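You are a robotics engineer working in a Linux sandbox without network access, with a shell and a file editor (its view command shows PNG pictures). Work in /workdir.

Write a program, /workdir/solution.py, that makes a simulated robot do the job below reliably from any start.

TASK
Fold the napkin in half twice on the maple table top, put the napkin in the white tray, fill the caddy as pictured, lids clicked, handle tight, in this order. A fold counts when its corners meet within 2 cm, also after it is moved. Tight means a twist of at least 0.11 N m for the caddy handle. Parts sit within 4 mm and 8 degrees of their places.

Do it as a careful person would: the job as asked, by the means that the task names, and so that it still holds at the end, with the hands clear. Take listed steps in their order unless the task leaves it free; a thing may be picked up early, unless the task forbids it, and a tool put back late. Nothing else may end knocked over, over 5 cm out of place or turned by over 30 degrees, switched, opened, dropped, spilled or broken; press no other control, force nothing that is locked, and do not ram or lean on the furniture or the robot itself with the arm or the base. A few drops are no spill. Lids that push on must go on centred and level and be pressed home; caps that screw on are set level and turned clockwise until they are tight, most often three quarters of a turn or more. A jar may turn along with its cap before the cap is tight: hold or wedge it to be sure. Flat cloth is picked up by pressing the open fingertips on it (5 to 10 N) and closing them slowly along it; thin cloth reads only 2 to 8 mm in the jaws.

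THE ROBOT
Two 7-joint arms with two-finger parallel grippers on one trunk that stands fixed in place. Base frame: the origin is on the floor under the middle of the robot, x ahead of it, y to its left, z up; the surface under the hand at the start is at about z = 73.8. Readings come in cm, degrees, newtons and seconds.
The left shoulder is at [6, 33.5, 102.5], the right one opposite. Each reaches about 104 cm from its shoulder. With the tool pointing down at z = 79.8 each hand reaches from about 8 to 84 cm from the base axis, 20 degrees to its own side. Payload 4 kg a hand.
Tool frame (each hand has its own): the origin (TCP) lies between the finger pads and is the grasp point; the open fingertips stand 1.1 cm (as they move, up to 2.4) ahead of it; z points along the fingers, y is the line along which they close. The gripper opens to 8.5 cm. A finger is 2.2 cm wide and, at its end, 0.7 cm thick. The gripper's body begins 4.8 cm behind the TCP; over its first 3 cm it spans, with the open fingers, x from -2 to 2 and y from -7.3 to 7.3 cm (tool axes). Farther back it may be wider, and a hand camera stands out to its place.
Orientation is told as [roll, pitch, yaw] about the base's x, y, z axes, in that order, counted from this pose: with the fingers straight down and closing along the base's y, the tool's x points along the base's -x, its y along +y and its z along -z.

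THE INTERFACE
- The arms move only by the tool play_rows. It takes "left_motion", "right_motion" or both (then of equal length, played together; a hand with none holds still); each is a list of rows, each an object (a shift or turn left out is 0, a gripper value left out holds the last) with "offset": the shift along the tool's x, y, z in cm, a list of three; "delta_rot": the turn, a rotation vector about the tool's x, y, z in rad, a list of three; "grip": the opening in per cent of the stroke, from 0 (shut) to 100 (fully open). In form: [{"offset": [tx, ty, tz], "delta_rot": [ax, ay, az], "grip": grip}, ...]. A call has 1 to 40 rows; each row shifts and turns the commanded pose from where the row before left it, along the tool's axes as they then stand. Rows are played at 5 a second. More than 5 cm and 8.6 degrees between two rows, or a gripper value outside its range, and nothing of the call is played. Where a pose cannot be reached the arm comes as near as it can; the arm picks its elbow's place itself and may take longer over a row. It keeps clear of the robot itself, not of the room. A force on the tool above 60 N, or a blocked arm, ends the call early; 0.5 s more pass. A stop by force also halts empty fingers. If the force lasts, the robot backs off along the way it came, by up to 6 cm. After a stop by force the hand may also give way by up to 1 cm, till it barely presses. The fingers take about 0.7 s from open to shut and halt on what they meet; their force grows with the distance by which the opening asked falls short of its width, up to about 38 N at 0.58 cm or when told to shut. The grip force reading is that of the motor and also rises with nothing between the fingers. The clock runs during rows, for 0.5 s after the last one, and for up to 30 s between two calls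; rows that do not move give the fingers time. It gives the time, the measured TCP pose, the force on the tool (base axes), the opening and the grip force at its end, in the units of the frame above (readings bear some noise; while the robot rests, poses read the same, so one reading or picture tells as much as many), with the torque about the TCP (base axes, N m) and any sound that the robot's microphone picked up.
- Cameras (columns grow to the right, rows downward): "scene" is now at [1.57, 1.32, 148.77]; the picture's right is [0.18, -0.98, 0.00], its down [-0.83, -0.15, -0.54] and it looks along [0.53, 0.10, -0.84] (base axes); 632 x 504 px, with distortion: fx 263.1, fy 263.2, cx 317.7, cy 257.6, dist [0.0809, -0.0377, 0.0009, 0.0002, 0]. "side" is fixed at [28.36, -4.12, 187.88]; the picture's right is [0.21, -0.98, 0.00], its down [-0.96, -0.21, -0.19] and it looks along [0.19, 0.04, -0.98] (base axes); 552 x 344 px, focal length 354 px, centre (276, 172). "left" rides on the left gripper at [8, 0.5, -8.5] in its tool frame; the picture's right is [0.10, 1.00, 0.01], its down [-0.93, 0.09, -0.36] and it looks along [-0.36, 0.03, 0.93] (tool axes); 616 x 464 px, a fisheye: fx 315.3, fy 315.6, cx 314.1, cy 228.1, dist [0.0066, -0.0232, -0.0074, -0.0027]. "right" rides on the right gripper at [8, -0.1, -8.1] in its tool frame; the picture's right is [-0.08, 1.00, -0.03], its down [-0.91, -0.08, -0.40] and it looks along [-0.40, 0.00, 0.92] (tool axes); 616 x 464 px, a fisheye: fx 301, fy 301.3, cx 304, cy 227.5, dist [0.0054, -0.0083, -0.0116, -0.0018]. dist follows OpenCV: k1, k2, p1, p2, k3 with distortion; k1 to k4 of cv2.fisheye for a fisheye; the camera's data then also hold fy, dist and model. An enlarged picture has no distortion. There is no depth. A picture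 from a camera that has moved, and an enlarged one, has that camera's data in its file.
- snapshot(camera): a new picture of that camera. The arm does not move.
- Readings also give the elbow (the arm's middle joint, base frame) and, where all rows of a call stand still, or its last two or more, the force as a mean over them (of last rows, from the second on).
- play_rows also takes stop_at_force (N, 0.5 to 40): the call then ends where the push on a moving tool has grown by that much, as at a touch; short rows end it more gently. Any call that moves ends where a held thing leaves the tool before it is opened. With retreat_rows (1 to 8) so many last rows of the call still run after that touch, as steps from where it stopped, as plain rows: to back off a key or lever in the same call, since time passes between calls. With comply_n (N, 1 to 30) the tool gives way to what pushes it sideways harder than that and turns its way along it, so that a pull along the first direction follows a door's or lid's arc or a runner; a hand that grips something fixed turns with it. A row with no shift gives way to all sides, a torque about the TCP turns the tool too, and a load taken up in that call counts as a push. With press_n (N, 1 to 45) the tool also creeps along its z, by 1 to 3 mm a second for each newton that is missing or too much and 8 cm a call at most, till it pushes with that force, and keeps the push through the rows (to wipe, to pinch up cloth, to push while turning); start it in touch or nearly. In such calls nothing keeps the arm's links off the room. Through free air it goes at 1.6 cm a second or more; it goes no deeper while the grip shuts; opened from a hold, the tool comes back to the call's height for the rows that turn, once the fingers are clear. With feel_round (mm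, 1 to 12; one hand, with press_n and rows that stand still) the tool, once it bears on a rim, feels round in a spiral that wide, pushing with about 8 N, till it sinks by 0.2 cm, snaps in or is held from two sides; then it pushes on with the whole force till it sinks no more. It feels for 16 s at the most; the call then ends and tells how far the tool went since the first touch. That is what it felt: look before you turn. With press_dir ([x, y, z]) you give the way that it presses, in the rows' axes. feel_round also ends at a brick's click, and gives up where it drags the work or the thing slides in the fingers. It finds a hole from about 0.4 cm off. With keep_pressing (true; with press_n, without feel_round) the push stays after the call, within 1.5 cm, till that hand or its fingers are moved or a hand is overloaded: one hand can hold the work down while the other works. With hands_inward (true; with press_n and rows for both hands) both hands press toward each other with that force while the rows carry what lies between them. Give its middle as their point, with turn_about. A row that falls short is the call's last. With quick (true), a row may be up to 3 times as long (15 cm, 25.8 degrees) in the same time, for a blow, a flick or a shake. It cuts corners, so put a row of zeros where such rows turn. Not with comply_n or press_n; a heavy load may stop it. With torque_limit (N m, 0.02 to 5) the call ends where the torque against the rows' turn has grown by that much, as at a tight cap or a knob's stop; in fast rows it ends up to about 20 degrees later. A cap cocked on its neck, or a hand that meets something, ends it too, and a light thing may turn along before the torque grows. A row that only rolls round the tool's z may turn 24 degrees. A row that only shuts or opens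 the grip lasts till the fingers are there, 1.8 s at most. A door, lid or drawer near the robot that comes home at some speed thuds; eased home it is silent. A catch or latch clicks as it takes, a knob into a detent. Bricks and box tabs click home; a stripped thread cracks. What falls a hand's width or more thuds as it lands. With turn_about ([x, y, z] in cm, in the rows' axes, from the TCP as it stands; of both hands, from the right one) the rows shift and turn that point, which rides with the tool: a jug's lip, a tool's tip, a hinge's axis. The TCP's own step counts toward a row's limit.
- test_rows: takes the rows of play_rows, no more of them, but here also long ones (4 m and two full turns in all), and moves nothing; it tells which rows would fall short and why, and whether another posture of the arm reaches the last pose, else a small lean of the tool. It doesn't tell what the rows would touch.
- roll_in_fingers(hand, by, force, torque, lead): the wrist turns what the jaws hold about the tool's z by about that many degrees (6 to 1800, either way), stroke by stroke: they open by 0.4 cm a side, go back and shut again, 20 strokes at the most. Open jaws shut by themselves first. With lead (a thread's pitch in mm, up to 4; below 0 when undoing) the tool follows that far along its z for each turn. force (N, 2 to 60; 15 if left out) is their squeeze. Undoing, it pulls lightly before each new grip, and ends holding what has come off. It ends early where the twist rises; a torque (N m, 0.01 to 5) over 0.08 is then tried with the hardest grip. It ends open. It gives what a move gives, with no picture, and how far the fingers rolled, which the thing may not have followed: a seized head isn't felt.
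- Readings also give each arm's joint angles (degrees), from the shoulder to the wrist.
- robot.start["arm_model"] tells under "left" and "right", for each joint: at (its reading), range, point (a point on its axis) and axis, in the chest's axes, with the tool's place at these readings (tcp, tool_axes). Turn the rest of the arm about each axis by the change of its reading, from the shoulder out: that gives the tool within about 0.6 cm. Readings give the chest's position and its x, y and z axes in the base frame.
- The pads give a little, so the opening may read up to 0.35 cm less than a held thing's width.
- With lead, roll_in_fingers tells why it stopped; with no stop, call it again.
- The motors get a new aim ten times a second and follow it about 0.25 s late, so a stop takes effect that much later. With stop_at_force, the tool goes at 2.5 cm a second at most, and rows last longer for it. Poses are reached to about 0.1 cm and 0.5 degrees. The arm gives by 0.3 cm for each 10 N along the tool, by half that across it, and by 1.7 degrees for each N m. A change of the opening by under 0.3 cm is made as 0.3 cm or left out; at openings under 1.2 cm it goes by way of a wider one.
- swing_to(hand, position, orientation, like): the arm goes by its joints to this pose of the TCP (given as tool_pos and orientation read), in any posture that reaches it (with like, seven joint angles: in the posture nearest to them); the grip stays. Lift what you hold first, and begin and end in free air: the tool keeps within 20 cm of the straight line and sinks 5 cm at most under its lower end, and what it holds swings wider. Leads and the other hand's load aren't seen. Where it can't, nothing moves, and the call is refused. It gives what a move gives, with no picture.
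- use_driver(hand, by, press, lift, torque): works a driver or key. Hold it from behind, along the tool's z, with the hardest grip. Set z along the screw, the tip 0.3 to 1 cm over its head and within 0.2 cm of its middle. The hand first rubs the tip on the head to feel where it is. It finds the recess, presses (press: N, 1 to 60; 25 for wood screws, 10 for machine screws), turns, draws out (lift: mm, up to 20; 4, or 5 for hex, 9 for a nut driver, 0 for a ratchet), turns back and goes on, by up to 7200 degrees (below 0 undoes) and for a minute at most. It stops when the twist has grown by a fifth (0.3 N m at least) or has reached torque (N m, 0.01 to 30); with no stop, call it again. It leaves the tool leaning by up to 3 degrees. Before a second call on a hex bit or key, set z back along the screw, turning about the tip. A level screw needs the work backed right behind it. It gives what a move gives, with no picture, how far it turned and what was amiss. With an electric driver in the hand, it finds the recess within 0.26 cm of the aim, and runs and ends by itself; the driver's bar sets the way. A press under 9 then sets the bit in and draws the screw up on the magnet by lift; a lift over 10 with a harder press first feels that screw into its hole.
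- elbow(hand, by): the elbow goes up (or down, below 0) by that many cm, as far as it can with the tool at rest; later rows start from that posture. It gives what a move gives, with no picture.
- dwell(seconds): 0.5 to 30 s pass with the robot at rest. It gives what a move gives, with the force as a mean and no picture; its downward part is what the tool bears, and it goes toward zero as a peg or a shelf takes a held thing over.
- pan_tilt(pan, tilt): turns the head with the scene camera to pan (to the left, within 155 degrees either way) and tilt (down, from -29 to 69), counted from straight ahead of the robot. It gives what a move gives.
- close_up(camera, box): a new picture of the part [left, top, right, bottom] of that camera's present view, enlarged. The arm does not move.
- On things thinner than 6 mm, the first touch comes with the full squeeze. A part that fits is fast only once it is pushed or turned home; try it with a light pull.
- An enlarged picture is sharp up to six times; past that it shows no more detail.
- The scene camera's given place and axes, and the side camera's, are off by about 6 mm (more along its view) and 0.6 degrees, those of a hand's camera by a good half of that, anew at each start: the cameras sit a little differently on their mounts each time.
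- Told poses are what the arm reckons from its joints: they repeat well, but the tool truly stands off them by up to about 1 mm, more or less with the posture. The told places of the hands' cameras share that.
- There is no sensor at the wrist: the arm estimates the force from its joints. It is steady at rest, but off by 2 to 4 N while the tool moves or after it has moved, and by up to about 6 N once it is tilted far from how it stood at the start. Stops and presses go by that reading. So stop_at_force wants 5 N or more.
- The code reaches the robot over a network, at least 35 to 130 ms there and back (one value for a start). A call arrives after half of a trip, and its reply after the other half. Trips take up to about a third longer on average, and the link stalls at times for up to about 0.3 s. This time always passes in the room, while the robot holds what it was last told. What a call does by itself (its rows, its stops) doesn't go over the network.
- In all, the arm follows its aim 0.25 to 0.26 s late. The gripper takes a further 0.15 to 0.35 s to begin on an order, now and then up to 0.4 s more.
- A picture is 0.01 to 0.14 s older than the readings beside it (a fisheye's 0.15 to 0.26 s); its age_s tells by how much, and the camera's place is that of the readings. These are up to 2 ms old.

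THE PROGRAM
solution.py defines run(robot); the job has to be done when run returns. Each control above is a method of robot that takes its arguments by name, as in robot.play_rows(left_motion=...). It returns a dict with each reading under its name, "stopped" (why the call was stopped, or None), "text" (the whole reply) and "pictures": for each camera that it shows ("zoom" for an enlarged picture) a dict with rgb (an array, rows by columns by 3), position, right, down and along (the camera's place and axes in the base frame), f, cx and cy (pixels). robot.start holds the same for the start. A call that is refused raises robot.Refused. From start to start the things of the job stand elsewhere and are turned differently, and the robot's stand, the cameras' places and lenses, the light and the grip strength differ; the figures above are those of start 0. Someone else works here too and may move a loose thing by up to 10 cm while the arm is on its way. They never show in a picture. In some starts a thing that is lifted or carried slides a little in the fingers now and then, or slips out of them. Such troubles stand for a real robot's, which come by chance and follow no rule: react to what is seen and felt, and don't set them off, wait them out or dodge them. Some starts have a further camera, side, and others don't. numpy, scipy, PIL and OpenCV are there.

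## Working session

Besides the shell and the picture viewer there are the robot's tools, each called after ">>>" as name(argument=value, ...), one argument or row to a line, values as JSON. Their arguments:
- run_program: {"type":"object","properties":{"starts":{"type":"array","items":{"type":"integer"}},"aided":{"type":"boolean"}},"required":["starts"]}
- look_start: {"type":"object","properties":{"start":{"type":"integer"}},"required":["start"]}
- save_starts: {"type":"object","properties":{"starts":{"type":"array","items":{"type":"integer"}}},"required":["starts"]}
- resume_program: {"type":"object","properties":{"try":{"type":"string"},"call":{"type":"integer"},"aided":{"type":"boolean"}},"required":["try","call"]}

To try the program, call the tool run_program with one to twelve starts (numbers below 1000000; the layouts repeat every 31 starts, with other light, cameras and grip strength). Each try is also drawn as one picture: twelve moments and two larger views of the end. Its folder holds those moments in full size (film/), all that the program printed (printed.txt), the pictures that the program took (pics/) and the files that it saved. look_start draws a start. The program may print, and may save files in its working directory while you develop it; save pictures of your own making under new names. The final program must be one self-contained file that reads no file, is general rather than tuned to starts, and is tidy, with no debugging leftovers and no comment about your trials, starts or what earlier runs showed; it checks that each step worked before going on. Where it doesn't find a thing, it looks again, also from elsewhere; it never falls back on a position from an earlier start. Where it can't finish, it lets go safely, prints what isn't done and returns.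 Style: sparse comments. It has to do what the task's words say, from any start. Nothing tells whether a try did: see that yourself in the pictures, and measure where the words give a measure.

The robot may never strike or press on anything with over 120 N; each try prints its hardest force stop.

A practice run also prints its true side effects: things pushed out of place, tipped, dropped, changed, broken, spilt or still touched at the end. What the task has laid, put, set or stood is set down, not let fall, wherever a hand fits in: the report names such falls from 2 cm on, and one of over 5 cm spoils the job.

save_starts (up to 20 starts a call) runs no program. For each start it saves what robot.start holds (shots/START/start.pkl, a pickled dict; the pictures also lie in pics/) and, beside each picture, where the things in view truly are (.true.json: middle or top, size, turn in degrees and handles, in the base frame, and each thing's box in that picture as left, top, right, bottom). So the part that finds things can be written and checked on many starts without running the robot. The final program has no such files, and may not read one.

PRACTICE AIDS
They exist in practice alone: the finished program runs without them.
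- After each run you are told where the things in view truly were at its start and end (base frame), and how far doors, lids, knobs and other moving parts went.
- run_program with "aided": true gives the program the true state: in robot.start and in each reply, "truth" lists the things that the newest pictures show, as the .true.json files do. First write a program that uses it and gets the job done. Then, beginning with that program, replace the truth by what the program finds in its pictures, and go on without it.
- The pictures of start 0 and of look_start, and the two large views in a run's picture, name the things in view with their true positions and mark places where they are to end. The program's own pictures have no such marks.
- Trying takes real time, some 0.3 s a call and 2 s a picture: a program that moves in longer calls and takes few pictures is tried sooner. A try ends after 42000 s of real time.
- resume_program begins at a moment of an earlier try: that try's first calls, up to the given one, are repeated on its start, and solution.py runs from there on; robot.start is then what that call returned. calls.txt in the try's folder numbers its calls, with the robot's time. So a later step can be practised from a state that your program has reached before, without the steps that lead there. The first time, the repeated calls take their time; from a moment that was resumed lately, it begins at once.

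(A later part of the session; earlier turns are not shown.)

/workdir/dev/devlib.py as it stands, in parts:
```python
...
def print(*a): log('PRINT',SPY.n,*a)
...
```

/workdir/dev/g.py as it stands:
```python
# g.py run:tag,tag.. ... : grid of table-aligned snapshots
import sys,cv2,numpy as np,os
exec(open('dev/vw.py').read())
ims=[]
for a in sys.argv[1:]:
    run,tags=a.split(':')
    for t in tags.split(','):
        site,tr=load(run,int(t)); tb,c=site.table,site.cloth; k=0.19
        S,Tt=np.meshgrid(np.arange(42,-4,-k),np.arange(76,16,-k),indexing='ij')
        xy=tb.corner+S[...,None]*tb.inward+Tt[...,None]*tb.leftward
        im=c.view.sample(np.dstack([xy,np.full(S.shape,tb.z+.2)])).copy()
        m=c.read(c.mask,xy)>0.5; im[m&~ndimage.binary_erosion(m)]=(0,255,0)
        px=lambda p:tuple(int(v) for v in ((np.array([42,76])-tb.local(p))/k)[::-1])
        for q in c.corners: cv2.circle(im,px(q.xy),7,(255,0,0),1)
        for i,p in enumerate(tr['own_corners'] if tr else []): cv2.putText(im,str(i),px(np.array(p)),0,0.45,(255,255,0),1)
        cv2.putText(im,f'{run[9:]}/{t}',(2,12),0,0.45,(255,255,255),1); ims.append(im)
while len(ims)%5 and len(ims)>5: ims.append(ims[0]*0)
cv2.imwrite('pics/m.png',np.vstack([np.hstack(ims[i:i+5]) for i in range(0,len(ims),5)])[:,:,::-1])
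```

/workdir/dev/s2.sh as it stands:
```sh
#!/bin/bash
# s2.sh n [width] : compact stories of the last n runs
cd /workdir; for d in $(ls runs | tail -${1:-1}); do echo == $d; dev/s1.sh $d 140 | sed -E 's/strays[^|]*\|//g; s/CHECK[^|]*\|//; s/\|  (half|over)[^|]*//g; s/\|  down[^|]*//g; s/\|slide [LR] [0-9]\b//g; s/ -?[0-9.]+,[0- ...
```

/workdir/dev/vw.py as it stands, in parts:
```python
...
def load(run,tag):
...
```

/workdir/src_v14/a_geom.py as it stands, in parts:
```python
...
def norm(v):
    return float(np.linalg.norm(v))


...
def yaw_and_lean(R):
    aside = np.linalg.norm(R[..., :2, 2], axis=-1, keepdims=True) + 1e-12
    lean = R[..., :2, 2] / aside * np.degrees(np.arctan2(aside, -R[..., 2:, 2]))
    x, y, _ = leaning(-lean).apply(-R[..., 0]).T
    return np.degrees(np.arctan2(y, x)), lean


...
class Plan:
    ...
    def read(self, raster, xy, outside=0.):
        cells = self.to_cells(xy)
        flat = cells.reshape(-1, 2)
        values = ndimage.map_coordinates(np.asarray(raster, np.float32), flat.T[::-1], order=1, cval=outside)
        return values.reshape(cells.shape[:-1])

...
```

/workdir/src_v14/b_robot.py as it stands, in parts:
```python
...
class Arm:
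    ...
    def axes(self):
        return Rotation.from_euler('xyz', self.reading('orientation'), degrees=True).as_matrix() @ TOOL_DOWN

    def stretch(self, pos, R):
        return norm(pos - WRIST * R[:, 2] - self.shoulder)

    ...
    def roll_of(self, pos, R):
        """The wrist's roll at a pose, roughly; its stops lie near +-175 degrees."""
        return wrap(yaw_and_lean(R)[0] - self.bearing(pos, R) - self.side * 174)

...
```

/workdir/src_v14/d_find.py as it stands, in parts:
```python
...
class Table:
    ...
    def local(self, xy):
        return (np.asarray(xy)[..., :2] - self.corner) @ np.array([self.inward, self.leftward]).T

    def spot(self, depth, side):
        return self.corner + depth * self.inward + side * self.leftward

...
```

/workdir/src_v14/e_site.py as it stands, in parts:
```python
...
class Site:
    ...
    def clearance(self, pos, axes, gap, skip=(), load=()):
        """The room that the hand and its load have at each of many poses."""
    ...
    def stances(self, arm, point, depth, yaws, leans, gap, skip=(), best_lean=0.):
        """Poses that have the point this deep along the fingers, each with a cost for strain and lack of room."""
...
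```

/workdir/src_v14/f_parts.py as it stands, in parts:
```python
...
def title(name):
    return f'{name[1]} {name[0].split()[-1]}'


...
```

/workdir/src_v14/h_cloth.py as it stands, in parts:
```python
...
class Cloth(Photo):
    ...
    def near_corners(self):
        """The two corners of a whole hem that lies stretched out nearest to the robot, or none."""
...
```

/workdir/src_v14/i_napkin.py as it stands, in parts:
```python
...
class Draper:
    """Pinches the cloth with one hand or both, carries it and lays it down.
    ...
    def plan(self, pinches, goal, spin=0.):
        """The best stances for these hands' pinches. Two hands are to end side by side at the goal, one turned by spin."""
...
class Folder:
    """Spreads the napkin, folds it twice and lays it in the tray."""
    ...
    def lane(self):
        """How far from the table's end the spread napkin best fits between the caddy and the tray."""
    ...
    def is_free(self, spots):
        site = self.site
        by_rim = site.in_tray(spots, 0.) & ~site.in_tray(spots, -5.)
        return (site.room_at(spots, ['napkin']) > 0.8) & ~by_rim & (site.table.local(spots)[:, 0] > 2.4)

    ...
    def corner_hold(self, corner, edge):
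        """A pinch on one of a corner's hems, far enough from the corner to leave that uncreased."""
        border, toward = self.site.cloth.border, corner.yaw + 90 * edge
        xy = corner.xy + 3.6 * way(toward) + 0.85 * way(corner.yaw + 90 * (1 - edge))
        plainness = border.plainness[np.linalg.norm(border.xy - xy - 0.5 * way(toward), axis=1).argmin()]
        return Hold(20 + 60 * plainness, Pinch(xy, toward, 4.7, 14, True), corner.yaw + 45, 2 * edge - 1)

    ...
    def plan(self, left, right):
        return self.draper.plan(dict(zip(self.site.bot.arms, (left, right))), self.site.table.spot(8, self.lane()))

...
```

>>> run_program(
  starts=[0,3],
)

```text
start 0: the program ran to its end; ended at 1391 s after 678 calls; force stops 0; side effects: none; picture: runs/126_start0/film.png
truly, at the start (base frame, cm): napkin middle [58.8, 9.7, 75.5], its own corners [[51.7, 19.1, 73.9], [52.2, 12.8, 74.0], [70.7, -1.1, 73.8], [52.4, 11.7, 75.3]], 29% lying open; maple table top top [65.0, 47.8, 73.8], turned -85.0 degrees; tray top [54.9, 37.4, 74.2], turned -43.0 degrees; sprinkle caddy middle [66.1, -14.7, 75.6], turned 87.0 degrees; pink sprinkle shaker middle [48.4, -32.0, 76.8], turned -78.0 degrees; blue sprinkle shaker middle [49.6, 0.3, 76.8], turned 144.0 degrees; yellow sprinkle shaker middle [64.6, -24.9, 76.8], turned 72.0 degrees; purple sprinkle shaker middle [41.8, -23.1, 76.8], turned -140.0 degrees; pink shaker lid middle [55.4, -6.7, 74.5], turned -41.0 degrees; blue shaker lid middle [52.1, -25.4, 74.5], turned -132.0 degrees; yellow shaker lid middle [50.4, -17.3, 74.5], turned -33.0 degrees; purple shaker lid middle [74.0, -31.8, 74.5], turned -22.0 degrees; caddy handle middle [42.2, -31.2, 75.2], turned -63.0 degrees;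 white tray middle [54.9, 37.4, 74.8], turned -43.0 degrees
truly, at the end (base frame, cm): napkin middle [55.9, 39.1, 74.4], its own corners [[54.9, 49.4, 74.2], [54.6, 49.5, 74.2], [54.6, 50.1, 74.5], [56.3, 49.5, 75.4]], 27% lying open; maple table top top [65.0, 47.8, 73.8], turned -85.0 degrees; tray top [54.9, 37.4, 74.2], turned -43.0 degrees; sprinkle caddy middle [66.2, -14.6, 75.6], turned 86.0 degrees; pink sprinkle shaker middle [69.4, -18.3, 77.6], turned -128.0 degrees; blue sprinkle shaker middle [69.9, -11.4, 77.6], turned 140.0 degrees; yellow sprinkle shaker middle [62.6, -17.8, 77.6], turned -179.0 degrees; purple sprinkle shaker middle [63.0, -11.0, 77.6], turned 160.0 degrees; pink shaker lid middle [69.4, -18.3, 80.6], turned -166.0 degrees; blue shaker lid middle [69.9, -11.4, 80.6], turned -114.0 degrees; yellow shaker lid middle [62.6, -17.8, 80.6], turned -28.0 degrees; purple shaker lid middle [63.0, -11.0, 80.6], turned -121.0 degrees; caddy handle middle [66.2, -14.6, 80.8], turned 101.0 degrees; white pack middle [39.8, 54.5, 74.8], turned -83.0 degrees; pink pack middle [41.4, 66.6, 74.8], turned -83.0 degrees; blue pack middle [50.0, 59.4, 74.8], turned -77.0 degrees
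truly, parts that move: pink pretzel box left front ear turns from 90 (shut) to 0 (open) degrees: -0 at the start, -0 to -0 on the way, -0 at the end
The napkin lies folded in the tray and the caddy is filled.

start 3: the program ran to its end; ended at 879 s after 490 calls; force stops 0; side effects: none; picture: runs/126_start3/film.png
truly, at the start (base frame, cm): napkin middle [58.1, 0.8, 75.1], its own corners [[53.9, 13.7, 74.1], [52.5, 1.8, 73.2], [67.8, -8.3, 73.2], [54.8, 3.0, 77.9]], 24% lying open; maple table top top [60.5, 39.5, 73.1], turned -84.0 degrees; tray top [45.6, 26.8, 73.5], turned -98.0 degrees; sprinkle caddy middle [62.2, -24.9, 74.9], turned -109.0 degrees; pink sprinkle shaker middle [52.4, -41.8, 76.1], turned 84.0 degrees; blue sprinkle shaker middle [38.2, -26.3, 76.1], turned -55.0 degrees; yellow sprinkle shaker middle [57.4, -40.4, 76.1], turned 12.0 degrees; purple sprinkle shaker middle [42.0, -17.4, 76.1], turned 0.0 degrees; pink shaker lid middle [48.3, -31.7, 73.8], turned 136.0 degrees; blue shaker lid middle [45.0, -25.3, 73.8], turned 21.0 degrees; yellow shaker lid middle [43.3, -40.2, 73.8], turned -39.0 degrees; purple shaker lid middle [48.6, -19.1, 73.8], turned -50.0 degrees; caddy handle middle [69.2, -36.0, 74.5], turned 47.0 degrees; white tray middle [45.6, 26.8, 74.1], turned -98.0 degrees; caddy leaflet middle [81.6, -6.2, 86.4], turned -86.0 degrees; blue pack middle [51.2, 44.2, 74.2], turned -21.0 degrees
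truly, at the end (base frame, cm): napkin middle [47.1, 27.0, 73.9], its own corners [[55.8, 33.0, 73.6], [55.7, 34.1, 73.6], [55.5, 32.8, 73.9], [55.4, 33.3, 73.6]], 26% lying open; maple table top top [60.5, 39.5, 73.1], turned -84.0 degrees; tray top [45.7, 27.7, 73.5], turned -99.0 degrees; sprinkle caddy middle [62.2, -24.8, 74.9], turned -108.0 degrees; pink sprinkle shaker middle [60.1, -20.6, 76.9], turned 23.0 degrees; blue sprinkle shaker middle [58.0, -27.0, 76.9], turned -69.0 degrees; yellow sprinkle shaker middle [66.6, -22.6, 76.9], turned -17.0 degrees; purple sprinkle shaker middle [64.5, -29.2, 76.9], turned -53.0 degrees; pink shaker lid middle [60.1, -20.6, 79.9], turned 86.0 degrees; blue shaker lid middle [58.0, -27.0, 79.9], turned 31.0 degrees; yellow shaker lid middle [66.6, -22.6, 79.9], turned -35.0 degrees; purple shaker lid middle [64.5, -29.2, 79.9], turned -84.0 degrees; caddy handle middle [62.2, -24.8, 80.1], turned 49.0 degrees; white pack middle [32.5, 51.8, 74.2], turned -96.0 degrees; pink pack middle [36.6, 57.9, 74.2], turned -82.0 degrees; brown pack middle [49.0, 59.3, 74.2], turned -86.0 degrees
The napkin lies folded in the tray and the caddy is filled.
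```

```bash
cd /workdir && ls runs/126_start0 runs/126_start0/film && cat runs/126_start0/printed.txt runs/126_start3/printed.txt
```

```text
runs/126_start0:
calls.txt
film
film.png
pics
printed.txt
solution.py

runs/126_start0/film:
00_0s.png
01_59s.png
02_100s.png
03_168s.png
04_234s.png
05_355s.png
06_479s.png
07_693s.png
08_785s.png
09_971s.png
10_1135s.png
11_1391s.png
The napkin lies folded in the tray and the caddy is filled.
The napkin lies folded in the tray and the caddy is filled.
```

View /workdir/runs/126_start0/film.png

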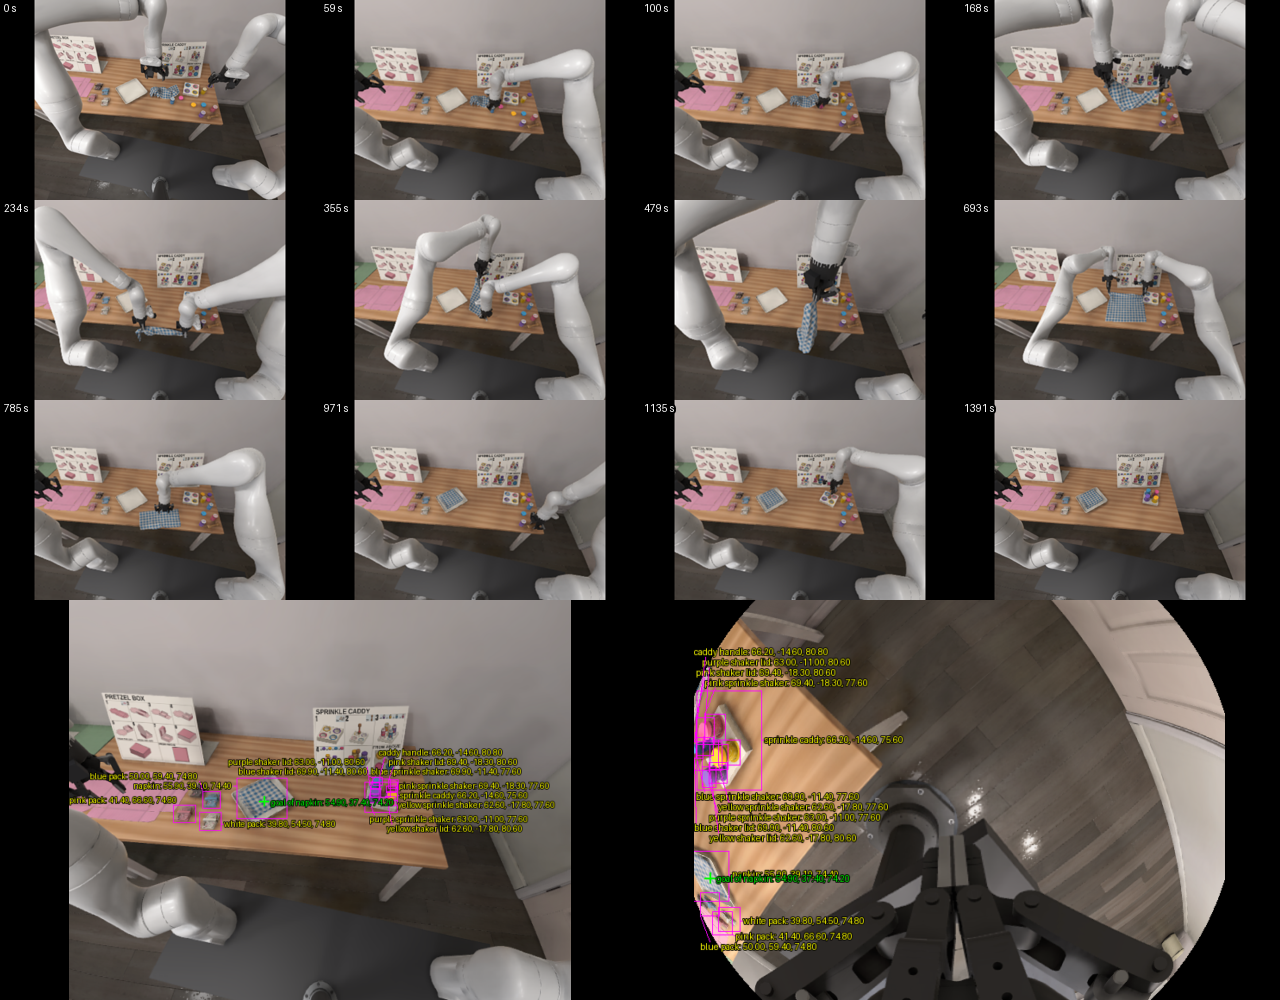

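```bash
cd /workdir && cat dev/vw.py dev/s3.sh dev/f2.py; grep -v '^  #' runs/122_start22/log.txt | cut -c1-170 | head -150
```

```text
# offline: load(run,tag) -> site with .cloth, truth
import pickle,glob,types
src=''.join(open(f).read() for f in sorted(glob.glob('/workdir/src/*.py')))
exec(compile(src,'src','exec'))
np.set_printoptions(precision=2,suppress=True,linewidth=200)
def log(*a): pass
def snapshot(*a): pass
class Fake:
    Refused=KeyError
    def __init__(s,k): s.start=pickle.load(open(f'/workdir/dev/starts/{k}.pkl','rb'))
def load(run,tag):
    k=int(run.split('start')[1]); bot=Bot(Fake(k)); site=Site(bot); b=bot
    d=pickle.load(open(f'/workdir/runs/{run}/state_{tag}.pkl','rb'))
    b.errors,b.whites,b.wood=d['errors'],d['whites'],d['wood']; site.table=Table.__new__(Table); site.table.__dict__.update(d['table'])
    site.caddy,site.tray=Sighting(*d['caddy']),Sighting(*d['tray']); site.parts={n:Sighting(*p) for n,p in d['parts'].items()}
    site.fitted,site.ahead,site.arm,site.heap=d['fitted'],d['ahead'],getattr(b,d['arm']),d['heap']
    v,truth=pickle.load(open(f'/workdir/runs/{run}/view_{tag}.pkl','rb')); v['rgb']=cv2.imdecode(v['rgb'],1)
    view=View.__new__(View); view.__dict__.update(v)
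    site.cloth=Cloth(site,view,site.table.spot(17,48),36)
    return site,truth
#!/bin/bash
# s3.sh n [width] : very compact stories
cd /workdir; dev/s2.sh $1 9999 | sed -E 's/\| beneath[^|]*//g; s/\| opened[^|]*/|fold1/g; s/\| taken [^|]* g ([0-9.]+) ([0-9.]+) c([0-9]+)/|take \1 \2 c\3/g; s/\|packet [^ ]+ /|pk /g; s/\|lane[^|]*//; s/\|pull[^|]*\|N[^|]*\|arc[^|]*/|fold2/g; s/\|lengths ([0-9.]+ [0-9.]+)[^|]*/|len \1/g; s/place T([a-z])[a-z]+ /T\1 /g; s/P [0-9]+ ([LR]),[-0-9.]+,[0-9.]+,([0-9.]+)(,R,[^|]*)?/\1\2/g; s/\|track ([0-9]+ [0-9]+)[^|]*/|tow \1/g; s/N([0-9]+) 0\.(5|4)[0-9]* near ([0-9.]+) ([0-9.]+) ([0-9.]+) [0-9.]+ spread [0-9.]+/N\1 \3,\4,\5/g; s/near [0-9. ]+spread/spr/g; s/\|N([0-9]+) 0\./ \1:./g; s/\|twists[^|]* ([-0-9.]+)/|tw \1/g' | cut -c1-${2:-1800}
# offsets of corners after fold 2 in the strip frame (along: toward the far end, across: toward the crease)
import glob,re,sys,os,numpy as np
np.set_printoptions(precision=1,suppress=True,linewidth=200,sign=' ')
C=lambda l:np.array([[float(v) for v in m] for m in re.findall(r'(-?[\d.]+),(-?[\d.]+),(-?[\d.]+)',l)][-4:])
for d in sorted(glob.glob('runs/*_start*'),key=lambda d:int(d[5:].split('_')[0])):
    n=int(d.split('/')[1].split('_')[0])
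    if n<int(sys.argv[1]) or not os.path.exists(d+'/log.txt'): continue
    L=[l for l in open(d+'/log.txt').read().split('\n') if not l.startswith('  #')]
    for i,l in enumerate(L):
        if l.startswith('  over') and any(x.startswith('  beneath') for x in L[:i]) and any(x.startswith('pull') for x in L[:i]):
            j=max(k for k in range(i) if L[k].startswith('  beneath'))
            pre=C(L[j])
            posts=[]
            for x in L[i:]:
                if x.startswith('NAP '):
                    if len(C(x))<4 or np.ptp(C(x),axis=0).max()>9: break
                    posts.append(C(x))
            if not posts or len(pre)<4: print(d,'bad'); continue
            post=posts[0]; moved=np.linalg.norm(post-pre,axis=1)>10
            u=(pre[~moved].mean(0)-pre[moved].mean(0))[:2]; u/=np.linalg.norm(u); v=np.array([u[1],-u[0]]); v*=np.sign(v[0])
            dn=C(next((x for x in L[j::-1] if x.startswith('  half')),''))
            top=dn[:,0]>10 if len(dn)==4 else np.array([1,0,0,1],bool)
            order=[np.flatnonzero((moved==m)&(top==t))[0] for m,t in((0,0),(0,1),(1,1),(1,0))] if (moved&top).sum()==1 else np.argsort(moved)
            f=lambda c:' '.join('%4.1f,%4.1f'%((p-c[order[0]])[:2]@u,(p-c[order[0]])[:2]@v) for p in c[order[1:]])
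            sp=lambda c:'%.1f'%np.linalg.norm(c[:,None]-c,axis=2).max()
            pull=next(x for x in L[j:] if x.startswith('pull'))
            print(d[5:].replace('_start','/').ljust(7),pull[5:],'over',f(C(l)),'| after',f(post),'|',*map(sp,posts))
calib [ 0.05  0.06 -0.08  0.45  0.11 -0.49 -0.05 -0.11  0.18  0.24  0.05  0.35] rms 0.19288935325653964 [12, 10, 7, 11, 7]
CHECK z 0.03 9 [0.1  0.06 0.05 0.1  0.03 0.11 0.12 0.05 0.11]
NAP 0 call 23 0.19
place Turner right 31 66
place Tower left 53 267
lane 44.56555943312331
strays {'purple lid': 0, 'yellow lid': 0}
strays {'yellow lid': 0}
take -9 (5.4, 14, False) 
pinched 0 [('left', [24.7, 54.8], 0.6)]
NAP 1 call 65 0.24
take 103 (4.7, 14, True) 
pinched 80 [('right', [18.0, 40.2], 0.16)]
slipped ['right']
NAP 2 call 79 0.28
take 64 (5.6, 14, False) 
pinched 63 [('right', [7.0, 47.4], 0.23)]
carried [('left', 0.1, 0), ('right', 1.7, 1)]
stretched 20.3 -> 29.4 pull 2.5 1
NAP 3 call 94 0.3
take -114 (4.7, 14, True) proper
pinched 1 [('left', [15.5, 55.4], 0.36)]
stretched 24.6 -> 31.6 pull 2.3 2
NAP 4 call 112 0.74
NAP 5 call 114 0.74
NAP 6 call 128 0.79
take -86 (4.7, 14, True) proper
pinched 3 [('left', [8.3, 27.3], 0.21)]
NAP 7 call 136 0.45
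NAP 8 call 138 0.35
take 76 (5.4, 14, False) 
pinched 63 [('right', [6.2, 45.9], 0.21)]
carried [('left', 0.1, 0), ('right', 1.5, 1)]
stretched 25.0 -> 40.7 pull 4.2 1
NAP 9 call 152 0.35
take -22 (4.7, 14, True) proper
pinched 71 [('right', [13.3, 41.0], 0.65)]
carried [('left', 0.1, 0), ('right', 1.8, 1)]
stretched 20.0 -> 30.0 pull 2.9 1
NAP 10 call 172 0.78
NAP 11 call 174 0.78
NAP 12 call 188 0.81
take -88 (4.7, 14, True) proper
pinched 3 [('left', [6.0, 29.8], 0.23)]
NAP 13 call 196 0.49
NAP 14 call 198 0.41
take -87 (4.7, 14, True) proper
pinched 64 [('right', [4.6, 44.1], 0.29)]
carried [('left', 0.1, 0), ('right', 1.6, 1)]
stretched 25.6 -> 40.8 pull 1.9 1
NAP 15 call 211 0.37
take -99 (4.7, 14, True) proper
pinched 0 [('left', [10.9, 46.5], 0.23)]
stretched 20.7 -> 28.9 pull 3.3 1
NAP 16 call 231 0.79
NAP 17 call 233 0.79
NAP 18 call 247 0.88
take -85 (4.7, 14, True) proper
pinched 4 [('left', [3.9, 31.2], 0.47)]
NAP 19 call 255 0.38
NAP 20 call 257 0.29
take 72 (5.6, 14, False) 
pinched 66 [('right', [7.9, 48.9], 0.23)]
carried [('left', 0.2, 0), ('right', 1.6, 1)]
stretched 24.0 -> 34.9 pull 2.6 1
NAP 21 call 270 0.24
take 92 (4.7, 14, True) 
pinched 76 [('right', [15.9, 38.9], 0.31)]
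carried [('left', 0.1, 0), ('right', 2.1, 1)]
stretched 19.2 -> 27.8 pull 1.6 1
NAP 22 call 289 0.82
NAP 23 call 291 0.82
NAP 24 call 305 0.84
take -88 (4.7, 14, True) proper
pinched 4 [('left', [4.5, 29.7], 0.21)]
NAP 25 call 313 0.34
NAP 26 call 315 0.27
take 55 (5.4, 14, False) 
pinched 60 [('right', [5.2, 43.7], 0.39)]
stretched 25.9 -> 40.6 pull 4.2 1
NAP 27 call 331 0.21
take 114 (5.6, 14, False) 
pinched 78 [('right', [18.4, 38.6], 0.31)]
carried [('left', 0.0, 0), ('right', 2.2, 2)]
stretched 19.2 -> 31.2 pull 0.8 1
NAP 28 call 349 0.78
NAP 29 call 351 0.78
carried [('left', 0.1, 0), ('right', 2.2, 3)]
NAP 30 call 365 0.83
NAPKIN FAILED the napkin does not lie folded in the tray
```

```bash
cd /workdir && cat src/b_robot.py | sed -n 1,140p; grep -n "def stances" -A48 src/e_site.py
```

```text
STROKE = 8.5
UPPER_ARM, FOREARM, WRIST = 42.1, 31.5, 30.95
CROUCH, STRETCH = 26., 72.


class Arm:
    """Readings and kinematics of one arm."""

    def __init__(self, bot, name, model):
        self.bot, self.name = bot, name
        self.side = 1 if name == 'left' else -1
        pivots = np.array(model['point']) + bot.state['chest position']
        self.shoulder = at(pivots[0], pivots[1][2])

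    def reading(self, key):
        return np.array(self.bot.state[f'{self.name}_{key}'], float)

    pos = property(lambda self: self.reading('tool_pos'))
    joints = property(lambda self: self.reading('joint angles'))
    force = property(lambda self: self.reading('force'))
    gap = property(lambda self: float(self.reading('finger_gap')))
    tip = property(lambda self: self.pos + self.axes[:, 2] * tip_reach(self.gap))
    other = property(lambda self: self.bot.right if self.side > 0 else self.bot.left)

    @property
    def axes(self):
        return Rotation.from_euler('xyz', self.reading('orientation'), degrees=True).as_matrix() @ TOOL_DOWN

    def stretch(self, pos, R):
        return norm(pos - WRIST * R[:, 2] - self.shoulder)

    def bearing(self, pos, R=TOOL_DOWN):
        return heading(at(pos, 0) - WRIST * R[:, 2] - self.shoulder)

    def roll_of(self, pos, R):
        """The wrist's roll at a pose, roughly; its stops lie near +-175 degrees."""
        return wrap(yaw_and_lean(R)[0] - self.bearing(pos, R) - self.side * 174)

    def strain(self, pos, axes, yaws):
        """How awkward each of many poses is for the arm."""
        wrists = pos - WRIST * axes[..., 2] - self.shoulder
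        stretch = np.linalg.norm(wrists, axis=-1)
        bearing = np.arctan2(wrists[..., 1], wrists[..., 0])
        roll = np.abs(wrap(yaws - np.degrees(bearing) - self.side * 174))
        crook = np.arccos(np.clip((stretch ** 2 + FOREARM ** 2 - UPPER_ARM ** 2) / (2 * stretch * FOREARM), -1, 1))
        slope = np.arcsin(wrists[..., 2] / stretch) - crook
        forearm = np.stack([np.cos(slope) * np.cos(bearing), np.cos(slope) * np.sin(bearing), np.sin(slope)], -1)
        bend = np.degrees(np.arccos(np.clip((forearm * axes[..., 2]).sum(-1), -1, 1)))
        return (5 * np.maximum(0, stretch - 70) + 60 * np.maximum(0, stretch - STRETCH)
                + 6 * np.maximum(0, 32 - stretch) + 60 * np.maximum(0, CROUCH - stretch)
                + 2 * np.maximum(0, roll - 130) + 0.03 * roll + 6 * np.maximum(0, bend - 108))

    def within_reach(self, pos, R):
        """The nearest pose on the same level that the arm reaches."""
        wrist = pos - WRIST * R[:, 2] - self.shoulder
        limits = np.sqrt(np.maximum(0, np.square([CROUCH, STRETCH]) - wrist[2] ** 2))
        return pos + at(unit(wrist[:2]) * np.clip(norm(wrist[:2]), *limits) - wrist[:2], 0)

    def detour(self, pos, R, start, speed):
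        """A path that bends round the shoulder where the wrist would come too near to it."""
        poses = [start]
        for point, axes in self.path(pos, R, start, speed):
            poses += self.path(self.within_reach(point, axes), axes, poses[-1], 4.9)
        return poses[1:]

    def path(self, pos, R=None, start=None, speed=4.5, rows=None):
        """Poses on a straight line, the wrist rolling the way round that its stops allow."""
        p0, R0 = start or (self.pos, self.axes)
        pos, R = np.asarray(pos, float), R0 if R is None else R
        (yaw0, lean0), (yaw1, lean1) = yaw_and_lean(R0), yaw_and_lean(R)
        roll0 = self.roll_of(p0, R0)
        if angle_between(R0, self.axes) < 20:
            roll0 += 360 * round((-self.side * self.joints[6] - roll0) / 360)
        swung = wrap(self.bearing(pos, R) - self.bearing(p0, R0))
        sweep = wrap(yaw1 - yaw0)
        roll1 = roll0 + sweep - swung
        if abs(roll1) > 180 and abs(sweep) > 2:
            sweep -= 360 * np.sign(roll1)
        swing = norm(lean1 - lean0)
        least = int(np.ceil(max(1, norm(pos - p0) / speed, np.hypot(abs(sweep) + 0.4 * swing, swing) / 8)))
        n = max(least, rows or 0)
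        return [(p0 + (pos - p0) * s, tool(yaw0 + sweep * s, lean0 + (lean1 - lean0) * s))
                for s in np.arange(1, n + 1) / n]

    def rows(self, poses, gaps=None):
        p0, R0 = self.pos, self.axes
        rows = []
        for i, (p, R) in enumerate(poses):
            rows.append({'offset': (R0.T @ (p - p0)).tolist(), 'delta_rot': rotvec(R0.T @ R).tolist()})
            if gaps is not None:
                rows[-1]['grip'] = float(np.clip(100 * np.broadcast_to(gaps, len(poses))[i] / STROKE, 0, 100))
            p0, R0 = p, R
        return rows

    def play(self, rows, **options):
        return self.bot.play({self: rows}, **options)

    def move(self, pos, R=None, gap=None, speed=4.5, settle=0, **options):
        poses = self.path(pos, R, speed=speed)
        return self.play(self.rows(poses + poses[-1:] * settle, gap), **options)

    def shift(self, by, **options):
        return self.move(self.pos + by, **options)

    def grip(self, gap):
        return self.play([{'grip': float(np.clip(100 * gap / STROKE, 0, 100))}])

    def raise_elbow(self):
        if abs(self.joints[2]) > 12:
            with contextlib.suppress(Trouble):
                self.bot.call('elbow', hand=self.name, by=25)

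    def swing(self, pos, R):
        """Go to a pose by the joints, into the posture with the elbow up."""
        angles = Rotation.from_matrix(R @ TOOL_DOWN).as_euler('xyz', degrees=True)
        posture = [-self.side * self.bearing(pos, R), 30, 0, 70, 0, 80, -self.side * self.roll_of(pos, R)]
        self.bot.call('swing_to', hand=self.name, position=pos.tolist(), orientation=angles.tolist(), like=posture)


class Bot:
    """The robot's controls with its latest readings."""

    def __init__(self, robot):
        self.robot = robot
        self.state = dict(robot.start)
        self.left, self.right = self.arms = [Arm(self, n, robot.start['arm_model'][n]) for n in ('left', 'right')]
        self.views = {name: View(p) for name, p in robot.start['pictures'].items()}
        self.mounts = {a.name: (a.axes.T @ (self.views[a.name].eye - a.pos), self.views[a.name].axes @ a.axes)
                       for a in self.arms}
        self.errors = {camera: np.zeros(6) for camera in self.views}
        self.whites = {camera: 0j for camera in self.views}
        self.wood = 0j
        self.clicks = 0

    def call(self, control, **arguments):
        try:
            reply = getattr(self.robot, control)(**arguments)
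        except self.robot.Refused as refusal:
109:    def stances(self, arm, point, depth, yaws, leans, gap, skip=(), best_lean=0.):
110-        """Poses that have the point this deep along the fingers, each with a cost for strain and lack of room."""
111-        axes = tool(yaws, leans)
112-        pos = point - axes[..., 2] * depth
113-        room = self.clearance(pos, axes, gap, skip)
114-        cost = (arm.strain(pos, axes, yaws) + 0.6 * np.linalg.norm(leans - best_lean, axis=1)
115-                + 80 * np.maximum(0, 0.5 - room) + 5 * np.maximum(0, 2 - room))
116-        return [Stance(*stance) for stance in zip(cost, pos, axes)]
117-
118-    def stance(self, *arguments, **options):
119-        return min(self.stances(*arguments, **options), key=lambda stance: stance.cost)
120-
121-    def route(self, arm, pos, R, gap=None, skip=(), load=()):
122-        """Poses that lead up, across and down to a pose; a longer way would also clear a shaker that has been moved."""
123-        widest, lowest = max(arm.gap, gap or 0), min(arm.pos[2], pos[2])
124-        if norm((pos - arm.pos)[:2]) > 6:
125-            balls = np.vstack([hand_balls(widest), *load])
126-            lowest = max(lowest, *(self.level(SHAKER_HEIGHT + 0.7) + (balls[:, 3] - balls[:, :3] @ axes[2]).max() for axes in (arm.axes, R)))
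127-        for z in lowest + np.arange(0, 42, 1.5):
128-            first = arm.within_reach(at(arm.pos, max(z, arm.pos[2])), arm.axes)
129-            last = arm.within_reach(at(pos, max(z, pos[2])), R)
130-            across = arm.detour(last, R, (first, arm.axes), 1.5)
131-            room = self.clearance(*map(np.array, zip(*across)), widest, skip, load)
132-            if room.min() > 1:
133-                break
134-        poses = arm.path(first) if norm(first - arm.pos) > 0.1 else []
135-        poses += poses[-1:] + arm.detour(last, R, (first, arm.axes), 3.5 if len(load) else 4.5)
136-        return poses + (poses[-1:] + arm.path(pos, R, start=poses[-1]) if norm(last - pos) > 0.1 else [])
137-
138-    def travel(self, arm, pos, R, gap=None, skip=(), load=()):
139-        for _ in range(2):
140-            poses = self.route(arm, pos, R, gap, skip, load)
141-            stopped = arm.play(arm.rows(poses + poses[-1:] * 2, gap))
142-            if stopped and len(load):
143-                raise Trouble(stopped)
144-            if norm(arm.pos - pos) < 0.8 and angle_between(arm.axes, R) < 2.5:
145-                return
146-            blocked = norm(arm.force) > 9
147-            self.unwind(arm, pos, R)
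148-            if blocked:
149-                break
150-        raise Trouble(f'the {arm.name} hand does not reach its place')
151-
152-    def unwind(self, arm, pos, R):
153-        """Take up a fresh posture high above a pose."""
154-        arm.move(arm.within_reach(at(arm.pos, max(arm.pos[2], self.level(30))), arm.axes))
155-        with contextlib.suppress(Trouble):
156-            arm.swing(arm.within_reach(at(pos, max(pos[2], self.level(34))), R), R)
157-
```

```bash
cd /workdir && cat > /tmp/a.py <<'E'
exec(open('dev/vw.py').read())
for tag in (6,12,18,24,30):
    site,truth=load('122_start22',tag); F=Folder.__new__(Folder); F.site=site; F.draper=Draper(site); F.hems_taken=0
    tb=site.table
    pair=site.cloth.near_corners()
    print(tag,[tb.local(c.xy).round(1) for c in site.cloth.corners],bool(pair), 'true',tb.local(np.array(truth['own_corners'])).round(1).tolist())
    if pair:
        pinches=[F.corner_hold(c,e).pinch for c,e in ((pair[0],1),(pair[1],0))]
        for ps in (pinches,pinches[::-1]):
            p=F.plan(*ps); print('  ',round(p.cost),[ (a.name,round(s.cost)) for a,s in p.stances.items()],F.is_free(np.array([q.xy for q in pinches])),[tb.local(q.xy).round(1) for q in ps])
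    print([ (a.name,norm(tb.spot(8,F.lane())-a.shoulder[:2]).round()) for a in site.bot.arms])
E
python3 /tmp/a.py; python3 dev/g.py 122_start22:5,6,11,12,17,18,23,24,29,30
```

```text
6 [array([ 8.3, 23.5]), array([ 1.9, 54.8])] True true [[2.0, 54.7], [26.5, 59.5], [25.1, 28.2], [8.2, 23.4]]
   561 [('left', 13), ('right', 547)] [ True  True] [array([ 5.6, 54.7]), array([11.6, 25.2])]
   855 [('left', 10), ('right', 568)] [ True  True] [array([11.6, 25.2]), array([ 5.6, 54.7])]Traceback (most recent call last):
  File "/tmp/a.py", line 11, in <module>
    print([ (a.name,norm(tb.spot(8,F.lane())-a.shoulder[:2]).round()) for a in site.bot.arms])
                    ^^^^^^^^^^^^^^^^^^^^^^^^^^^^^^^^^^^^^^^^^^^^^^
AttributeError: 'float' object has no attribute 'round'
```

View /workdir/pics/m.png

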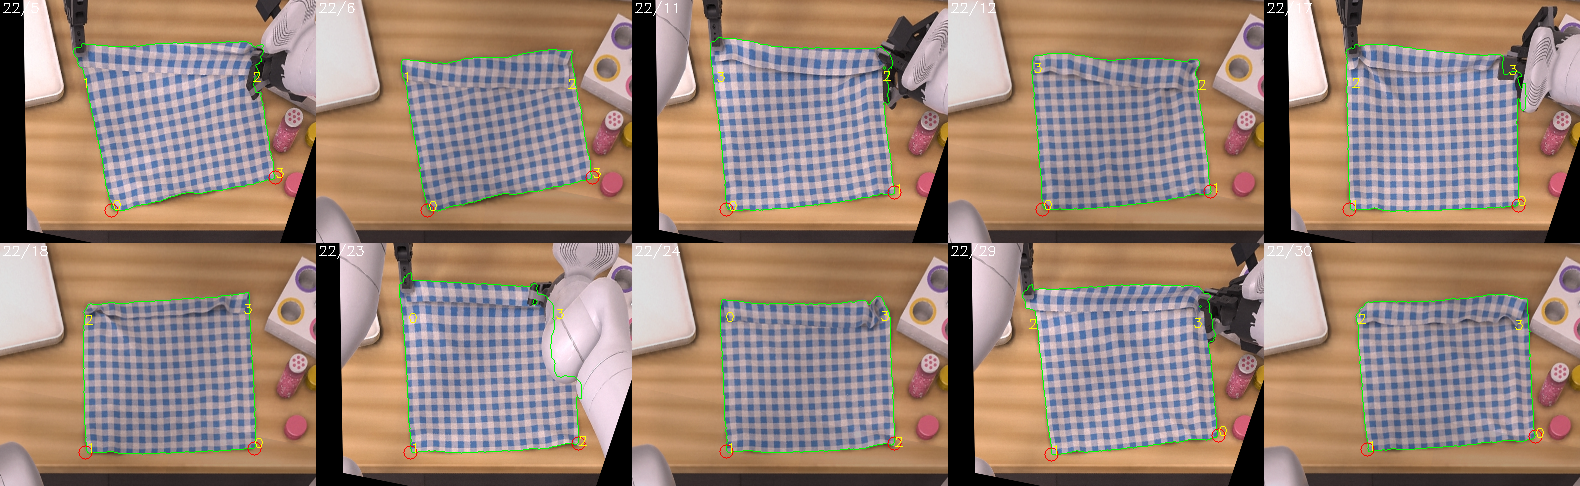

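```bash
cd /workdir && cat > /tmp/a.py <<'E'
exec(open('dev/vw.py').read())
for tag in (6,12,18,24,30):
    site,truth=load('122_start22',tag); F=Folder.__new__(Folder); F.site=site; F.draper=Draper(site); F.hems_taken=0
    tb=site.table
    pair=site.cloth.near_corners()
    pinches=[F.corner_hold(c,e).pinch for c,e in ((pair[0],1),(pair[1],0))]
    p=F.plan(*pinches); a=site.bot.right; s=p.stances[a]
    y,l=yaw_and_lean(s.axes)
    print(tag,round(p.cost),[ (a.name,round(s.cost)) for a,s in p.stances.items()],[tb.local(q.xy).round(1) for q in pinches],'stretch %.1f'%a.stretch(s.pos,s.axes),'lean',l@np.array([tb.inward,tb.leftward]).T,'roll %.0f'%a.roll_of(s.pos,s.axes),'room',site.clearance(s.pos[None],s.axes[None],4.7,['napkin']))
    parts=site.parts; site.parts={}; print('   without parts',round(F.plan(*pinches).cost))
print([ (a.name,round(norm(tb.spot(8,F.lane())-a.shoulder[:2])),tb.local(a.shoulder)) for a in site.bot.arms],{title(n):tb.local(p.xy).round() for n,p in parts.items()})
E
python3 /tmp/a.py
```

```text
6 561 [('left', 13), ('right', 547)] [array([ 5.6, 54.7]), array([11.6, 25.2])] stretch 79.2 lean [  4.62 -19.46] roll -94 room [1.35]
   without parts 557
12 466 [('left', 10), ('right', 455)] [array([ 5.9, 57.3]), array([ 9. , 27.2])] stretch 78.0 lean [0. 0.] roll 84 room [2.67]
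   without parts 466
18 308 [('left', 13), ('right', 294)] [array([ 5.9, 59. ]), array([ 6.6, 28.5])] stretch 75.5 lean [-0.24 10.  ] roll 84 room [3.24]
   without parts 308
24 354 [('left', 10), ('right', 344)] [array([ 6.1, 57.3]), array([ 7.4, 27. ])] stretch 76.3 lean [-0.12  5.  ] roll 83 room [2.31]
   without parts 354
30 414 [('left', 9), ('right', 405)] [array([ 6.3, 55.7]), array([ 8.6, 25.9])] stretch 77.1 lean [ 1.62 -9.87] roll 85 room [1.6]
   without parts 411
[('left', 36, array([-20.56,  65.81])), ('right', 80, array([-68.56,  20.51]))] {'wooden handle': array([12.,  3.]), 'purple shaker': array([22.,  4.]), 'blue shaker': array([ 4., 10.]), 'yellow shaker': array([11., 12.]), 'pink shaker': array([13., 22.]), 'pink lid': array([ 7., 20.]), 'blue lid': array([36.,  5.]), 'yellow lid': array([16., 16.]), 'purple lid': array([18., 10.])}
```

```bash
cd /workdir && python3 dev/f2.py 119; ls runs/*/corner_*.pkl | wc -l; cat src/h_cloth.py
```

```text
120/4   -0.3 over  0.6, 0.5 -1.3, 0.3 -1.3, 0.1 | after  0.6, 0.4  0.7, 0.0  0.5, 0.0 | 0.7 0.8 0.9
120/2   0.5 over -0.1, 0.5 -2.5, 0.2 -2.6, 0.4 | after -0.2, 0.3 -0.5, 0.2 -1.3, 0.0 | 1.6 2.0 1.6
120/6   0.5 over -0.4,-0.0 -2.5, 0.3 -2.9,-0.8 | after -0.2,-0.2  0.4, 0.6 -0.7,-0.2 | 1.3 1.3 1.8
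120/16  0.4 over  0.5, 0.3 -2.3,-0.2 -2.1, 0.0 | after  0.5, 0.3 -0.1, 0.3 -0.4, 0.4 | 1.0 1.6 1.4
120/9   0.6 over -0.3, 0.2 -2.9,-0.3 -3.0, 0.1 | after -0.3, 0.1 -0.7,-0.0 -1.4, 0.3 | 1.5 1.9 1.1
120/15  0.4 over  0.5, 0.1 -3.3,-0.4 -3.5,-0.0 | after  0.4, 0.0 -0.8,-0.4 -1.3, 0.0 | 2.0 1.8 1.9 2.4
122/11  0.4 over  0.1,-1.2 -2.6,-1.6 -2.6,-1.3 | after -0.1,-1.5 -0.6,-1.6 -1.3,-1.4 | 2.0 2.1 2.4 3.8 3.6 2.5 2.5 2.4 2.4 3.7
122/28  0.7 over -0.4,-0.2 -2.5,-1.2 -2.7,-1.3 | after -0.1,-0.3  0.2,-0.5 -0.3,-0.7 | 1.2 1.4 6.2
122/20  0.6 over -0.2,-0.2 -2.4,-0.9 -2.5,-1.3 | after -0.1,-0.2 -0.1,-0.1 -0.5,-0.3 | 0.9 1.0 1.0
122/24  0.4 over  0.0, 0.2 -1.7, 0.0 -1.5,-0.0 | after  0.1, 0.2  0.5, 0.2  0.6, 0.2 | 0.8 0.9 0.8
62


NAPKIN, CHECK, HEM = 32., 1.165, 0.855

Corner = collections.namedtuple('Corner', 'xy yaw score plain')
Packet = collections.namedtuple('Packet', 'hem yaw length depth area flatness')
Border = collections.namedtuple('Border', 'xy yaw plainness')


def standard(values):
    values = values - values.mean(-1, keepdims=True)
    return values / (np.linalg.norm(values, axis=-1, keepdims=True) + 1e-9)


def checkedness(blue, window):
    """How well the samples in a window show stripes along both of its axes, from 0 to about 1."""
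    waves = [np.abs(standard(blue) @ np.exp(1j * np.pi * part(window) / CHECK)) for part in (np.real, np.imag)]
    return 2 * np.min(waves, 0) / np.sqrt(len(window))


class Cloth(Photo):
    """The checked napkin as a picture shows it."""

    def __init__(self, site, view, middle, half):
        self.table = table = site.table
        self.eye = view.eye
        self.view = view  # DEV
        super().__init__(view, middle, half, site.level(0.2), 0.15)
        self.blue = -self.tint.real - self.tint.imag
        open_top = table.in_view(view, self.xy, table.z, 5) & ~self.covered(view, table.z, site.posts(['napkin', 'tray']))
        open_top &= self.rgb.max(2) > 25
        checks = open_top & (self.blue > 0.2) & (hue_gap(self.tint, 'blue') < 35)
        checks = self.reshaped(self.reshaped(checks, cv2.MORPH_OPEN, 0.15), cv2.MORPH_CLOSE, 1.1)
        near = ndimage.distance_transform_edt(~self.largest(checks)) * self.cell
        bare = ~self.covered(view, table.z, site.posts(['napkin'])) & ~site.in_tray(self.xy, 0.)
        bare &= (table.local(self.xy)[..., 0] > -0.3) | (self.rgb.max(2) > 0.75 * np.median(self.rgb.max(2)[near < 1]))
        pale = table.woodiness(self.tint) < 0.5
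        self.mask = self.largest(self.reshaped(open_top & pale & (near <= 1.9 * bare), cv2.MORPH_OPEN, 0.3))
        self.spots = self.xy[self.mask]
        self.area = len(self.spots) * self.cell ** 2

    def reshaped(self, mask, operation, radius):
        return cv2.morphologyEx(mask.astype(np.uint8), operation, self.disc(radius)) > 0

    @staticmethod
    def largest(mask):
        labels, count = ndimage.label(mask)
        return labels == 1 + np.argmax(np.bincount(labels.ravel(), minlength=2)[1:])

    def covered(self, view, z, posts):
        """The cells that these posts hide."""
        mask = np.zeros((self.n, self.n), np.uint8)
        for *xy, radius, top in posts:
            ends = self.to_cells([xy, view.eye[:2] + (xy - view.eye[:2]) * (view.eye[2] - z) / (view.eye[2] - z - top)])
            cv2.line(mask, *np.round(ends).astype(int).tolist(), 1, int(2 * radius / self.cell) + 2)
        return mask > 0

    def pick(self, raster, places):
        cells = (places - complex(*self.origin)) / self.cell + (0.5 + 0.5j)
        return raster[cells.imag.astype(int).clip(0, self.n - 1), cells.real.astype(int).clip(0, self.n - 1)]

    def likely_corners(self):
        """Places that look like the napkin's own corners. Their edges run along yaw and yaw + 90 degrees."""
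        steps = HEM + (np.arange(-2, 9) + 0.5) * CHECK / 3
        patch = np.add.outer(steps, 1j * steps).ravel()
        patch = patch[np.abs(patch) < 4.3]
        around = np.r_[steps - 0.5j, 1j * steps - 0.5]
        first, second = ((-1) ** ((part(patch) - HEM) // CHECK) for part in (np.real, np.imag))
        patterns = standard(np.array([first + second, first - second]))
        share = self.mean(self.mask, 2.5)
        rim = self.reshaped(self.mask, cv2.MORPH_DILATE, 0.7) & (share > 0.14) & (share < 0.33)
        places, yaws = self.xy[rim] @ [1, 1j], np.arange(0, 360, 4)
        scores = np.zeros((self.n, self.n))
        kinds = np.zeros((self.n, self.n), int)
        trials = []
        for spin in np.exp(1j * np.radians(yaws)):
            inner, outer = (np.add.outer(places, offsets * spin) for offsets in (patch, around))
            shape = self.pick(self.mask, inner).mean(1) ** 2 * (1 - self.pick(self.mask, outer).mean(1))
            trials += list(np.abs(patterns @ standard(self.pick(self.blue, inner)).T) * shape)
        scores[rim], kinds[rim] = np.max(trials, 0), np.argmax(trials, 0)
        return [Corner(xy, yaws[kinds[cell] // 2], score, kinds[cell] % 2 == 0)
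                for xy, cell, score in self.peaks(scores, 0.55, 6, 3.) if self.table.local(xy)[0] > -2.5]

    @property
    def corners(self):
        """The corners that lie flat and free."""
        return [corner for corner in self.likely_corners if corner.score > 0.7]

    def near_corners(self):
        """The two corners of a whole hem that lies stretched out nearest to the robot, or none."""
        def is_hem(a, b):
            length, course = norm(a.xy - b.xy), heading(b.xy - a.xy)
            askew = max(abs(wrap(course - a.yaw)), abs(wrap(course + 90 - b.yaw)))
            if NAPKIN - 0.9 < length < NAPKIN + 1.5 and askew < 12:
                return a.score + b.score > 1.35
            return a.plain != b.plain and 22 < length < NAPKIN + 1.5 and askew < 30 and min(a.score, b.score) > 0.7

        pairs = [pair for pair in itertools.permutations(self.likely_corners, 2) if is_hem(*pair)]
        return min(pairs, key=lambda pair: self.table.local(pair[0].xy + pair[1].xy)[0], default=())

    def footprint(self):
        """The spots that are cloth even if the heap stands up and hides the table behind it."""
        sight = self.spots - self.eye[:2]
        return self.spots[self.read(self.mask, self.spots + 2.2 * sight / (self.eye[2] - self.table.z)) > 0.5]

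    def border(self):
        """Points a centimetre apart, anticlockwise round the cloth, and how plainly each lies on a flat, straight hem."""
        line = max(cv2.findContours(self.mask.astype(np.uint8), cv2.RETR_EXTERNAL, cv2.CHAIN_APPROX_NONE)[0], key=len)
        line = ndimage.gaussian_filter1d(self.to_xy(line[::-1, 0]), 2, axis=0, mode='wrap') @ [1, 1j]
        walked = np.cumsum(np.abs(line - np.roll(line, 1)))
        line = np.interp(np.arange(1, walked[-1]), walked, line)
        chords = np.roll(line, -3) - np.roll(line, 3)
        window = np.add.outer(np.arange(-7.5, 8), 1j * np.arange(1, 9)).ravel() * CHECK / 4
        blue = self.pick(self.blue, line[:, None] + np.outer(chords / np.abs(chords), window))
        plainness = checkedness(blue, window) * np.interp(np.abs(chords), [5.5, 5.85], [0, 1])
        return Border(np.c_[line.real, line.imag], np.degrees(np.angle(chords)), plainness)

    def inner_spots(self):
        depth = ndimage.distance_transform_edt(self.mask) * self.cell
        return self.xy[depth >= min(6., 0.9 * depth.max())]

    def packet(self, facing):
        """The folded cloth as a rectangle that faces about this way. The hem is its near side, from left to right."""
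        yaw = facing + wrap(cv2.minAreaRect(self.spots.astype(np.float32))[2] - facing, 90)
        ahead, aside = (self.spots @ way(yaw + np.array([0, 90]))).T
        hem = []
        for side in (1, -1):
            near = ahead[side * aside > (side * aside).max() - 4].min()
            hem.append(spun((near, side * (side * aside[ahead < near + 4]).max()), yaw))
        depths = [np.ptp(ahead[np.abs(aside - middle) < 1]) for middle in np.percentile(aside, [15, 30, 50, 70, 85])]
        return Packet(np.array(hem), heading(hem[0] - hem[1]) - 90, norm(hem[0] - hem[1]), np.median(depths), self.area,
                      max(self.regularity(self.spots.mean(0), yaw + tweak) for tweak in range(-8, 9, 2)))

    def regularity(self, middle, yaw):
        """How evenly the checks run on round about a place."""
        window = np.add.outer(np.arange(-15, 15), 1j * np.arange(-15, 15)).ravel() * CHECK / 3
        return checkedness(self.pick(self.blue, complex(*middle) + window * complex(*way(yaw))), window)

    def posts(self):
        """The heap as upright cylinders, highest in its middle."""
        depth = (ndimage.distance_transform_edt(self.mask) * self.cell)[::8, ::8]
        keep = (depth > 0.5) & ((depth < 2) | (np.indices(depth.shape) % 2 == 0).all(0))
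        return [(*xy, min(d, 2.), min(1 + d, 4.5)) for xy, d in zip(self.xy[::8, ::8][keep], depth[keep])]
```

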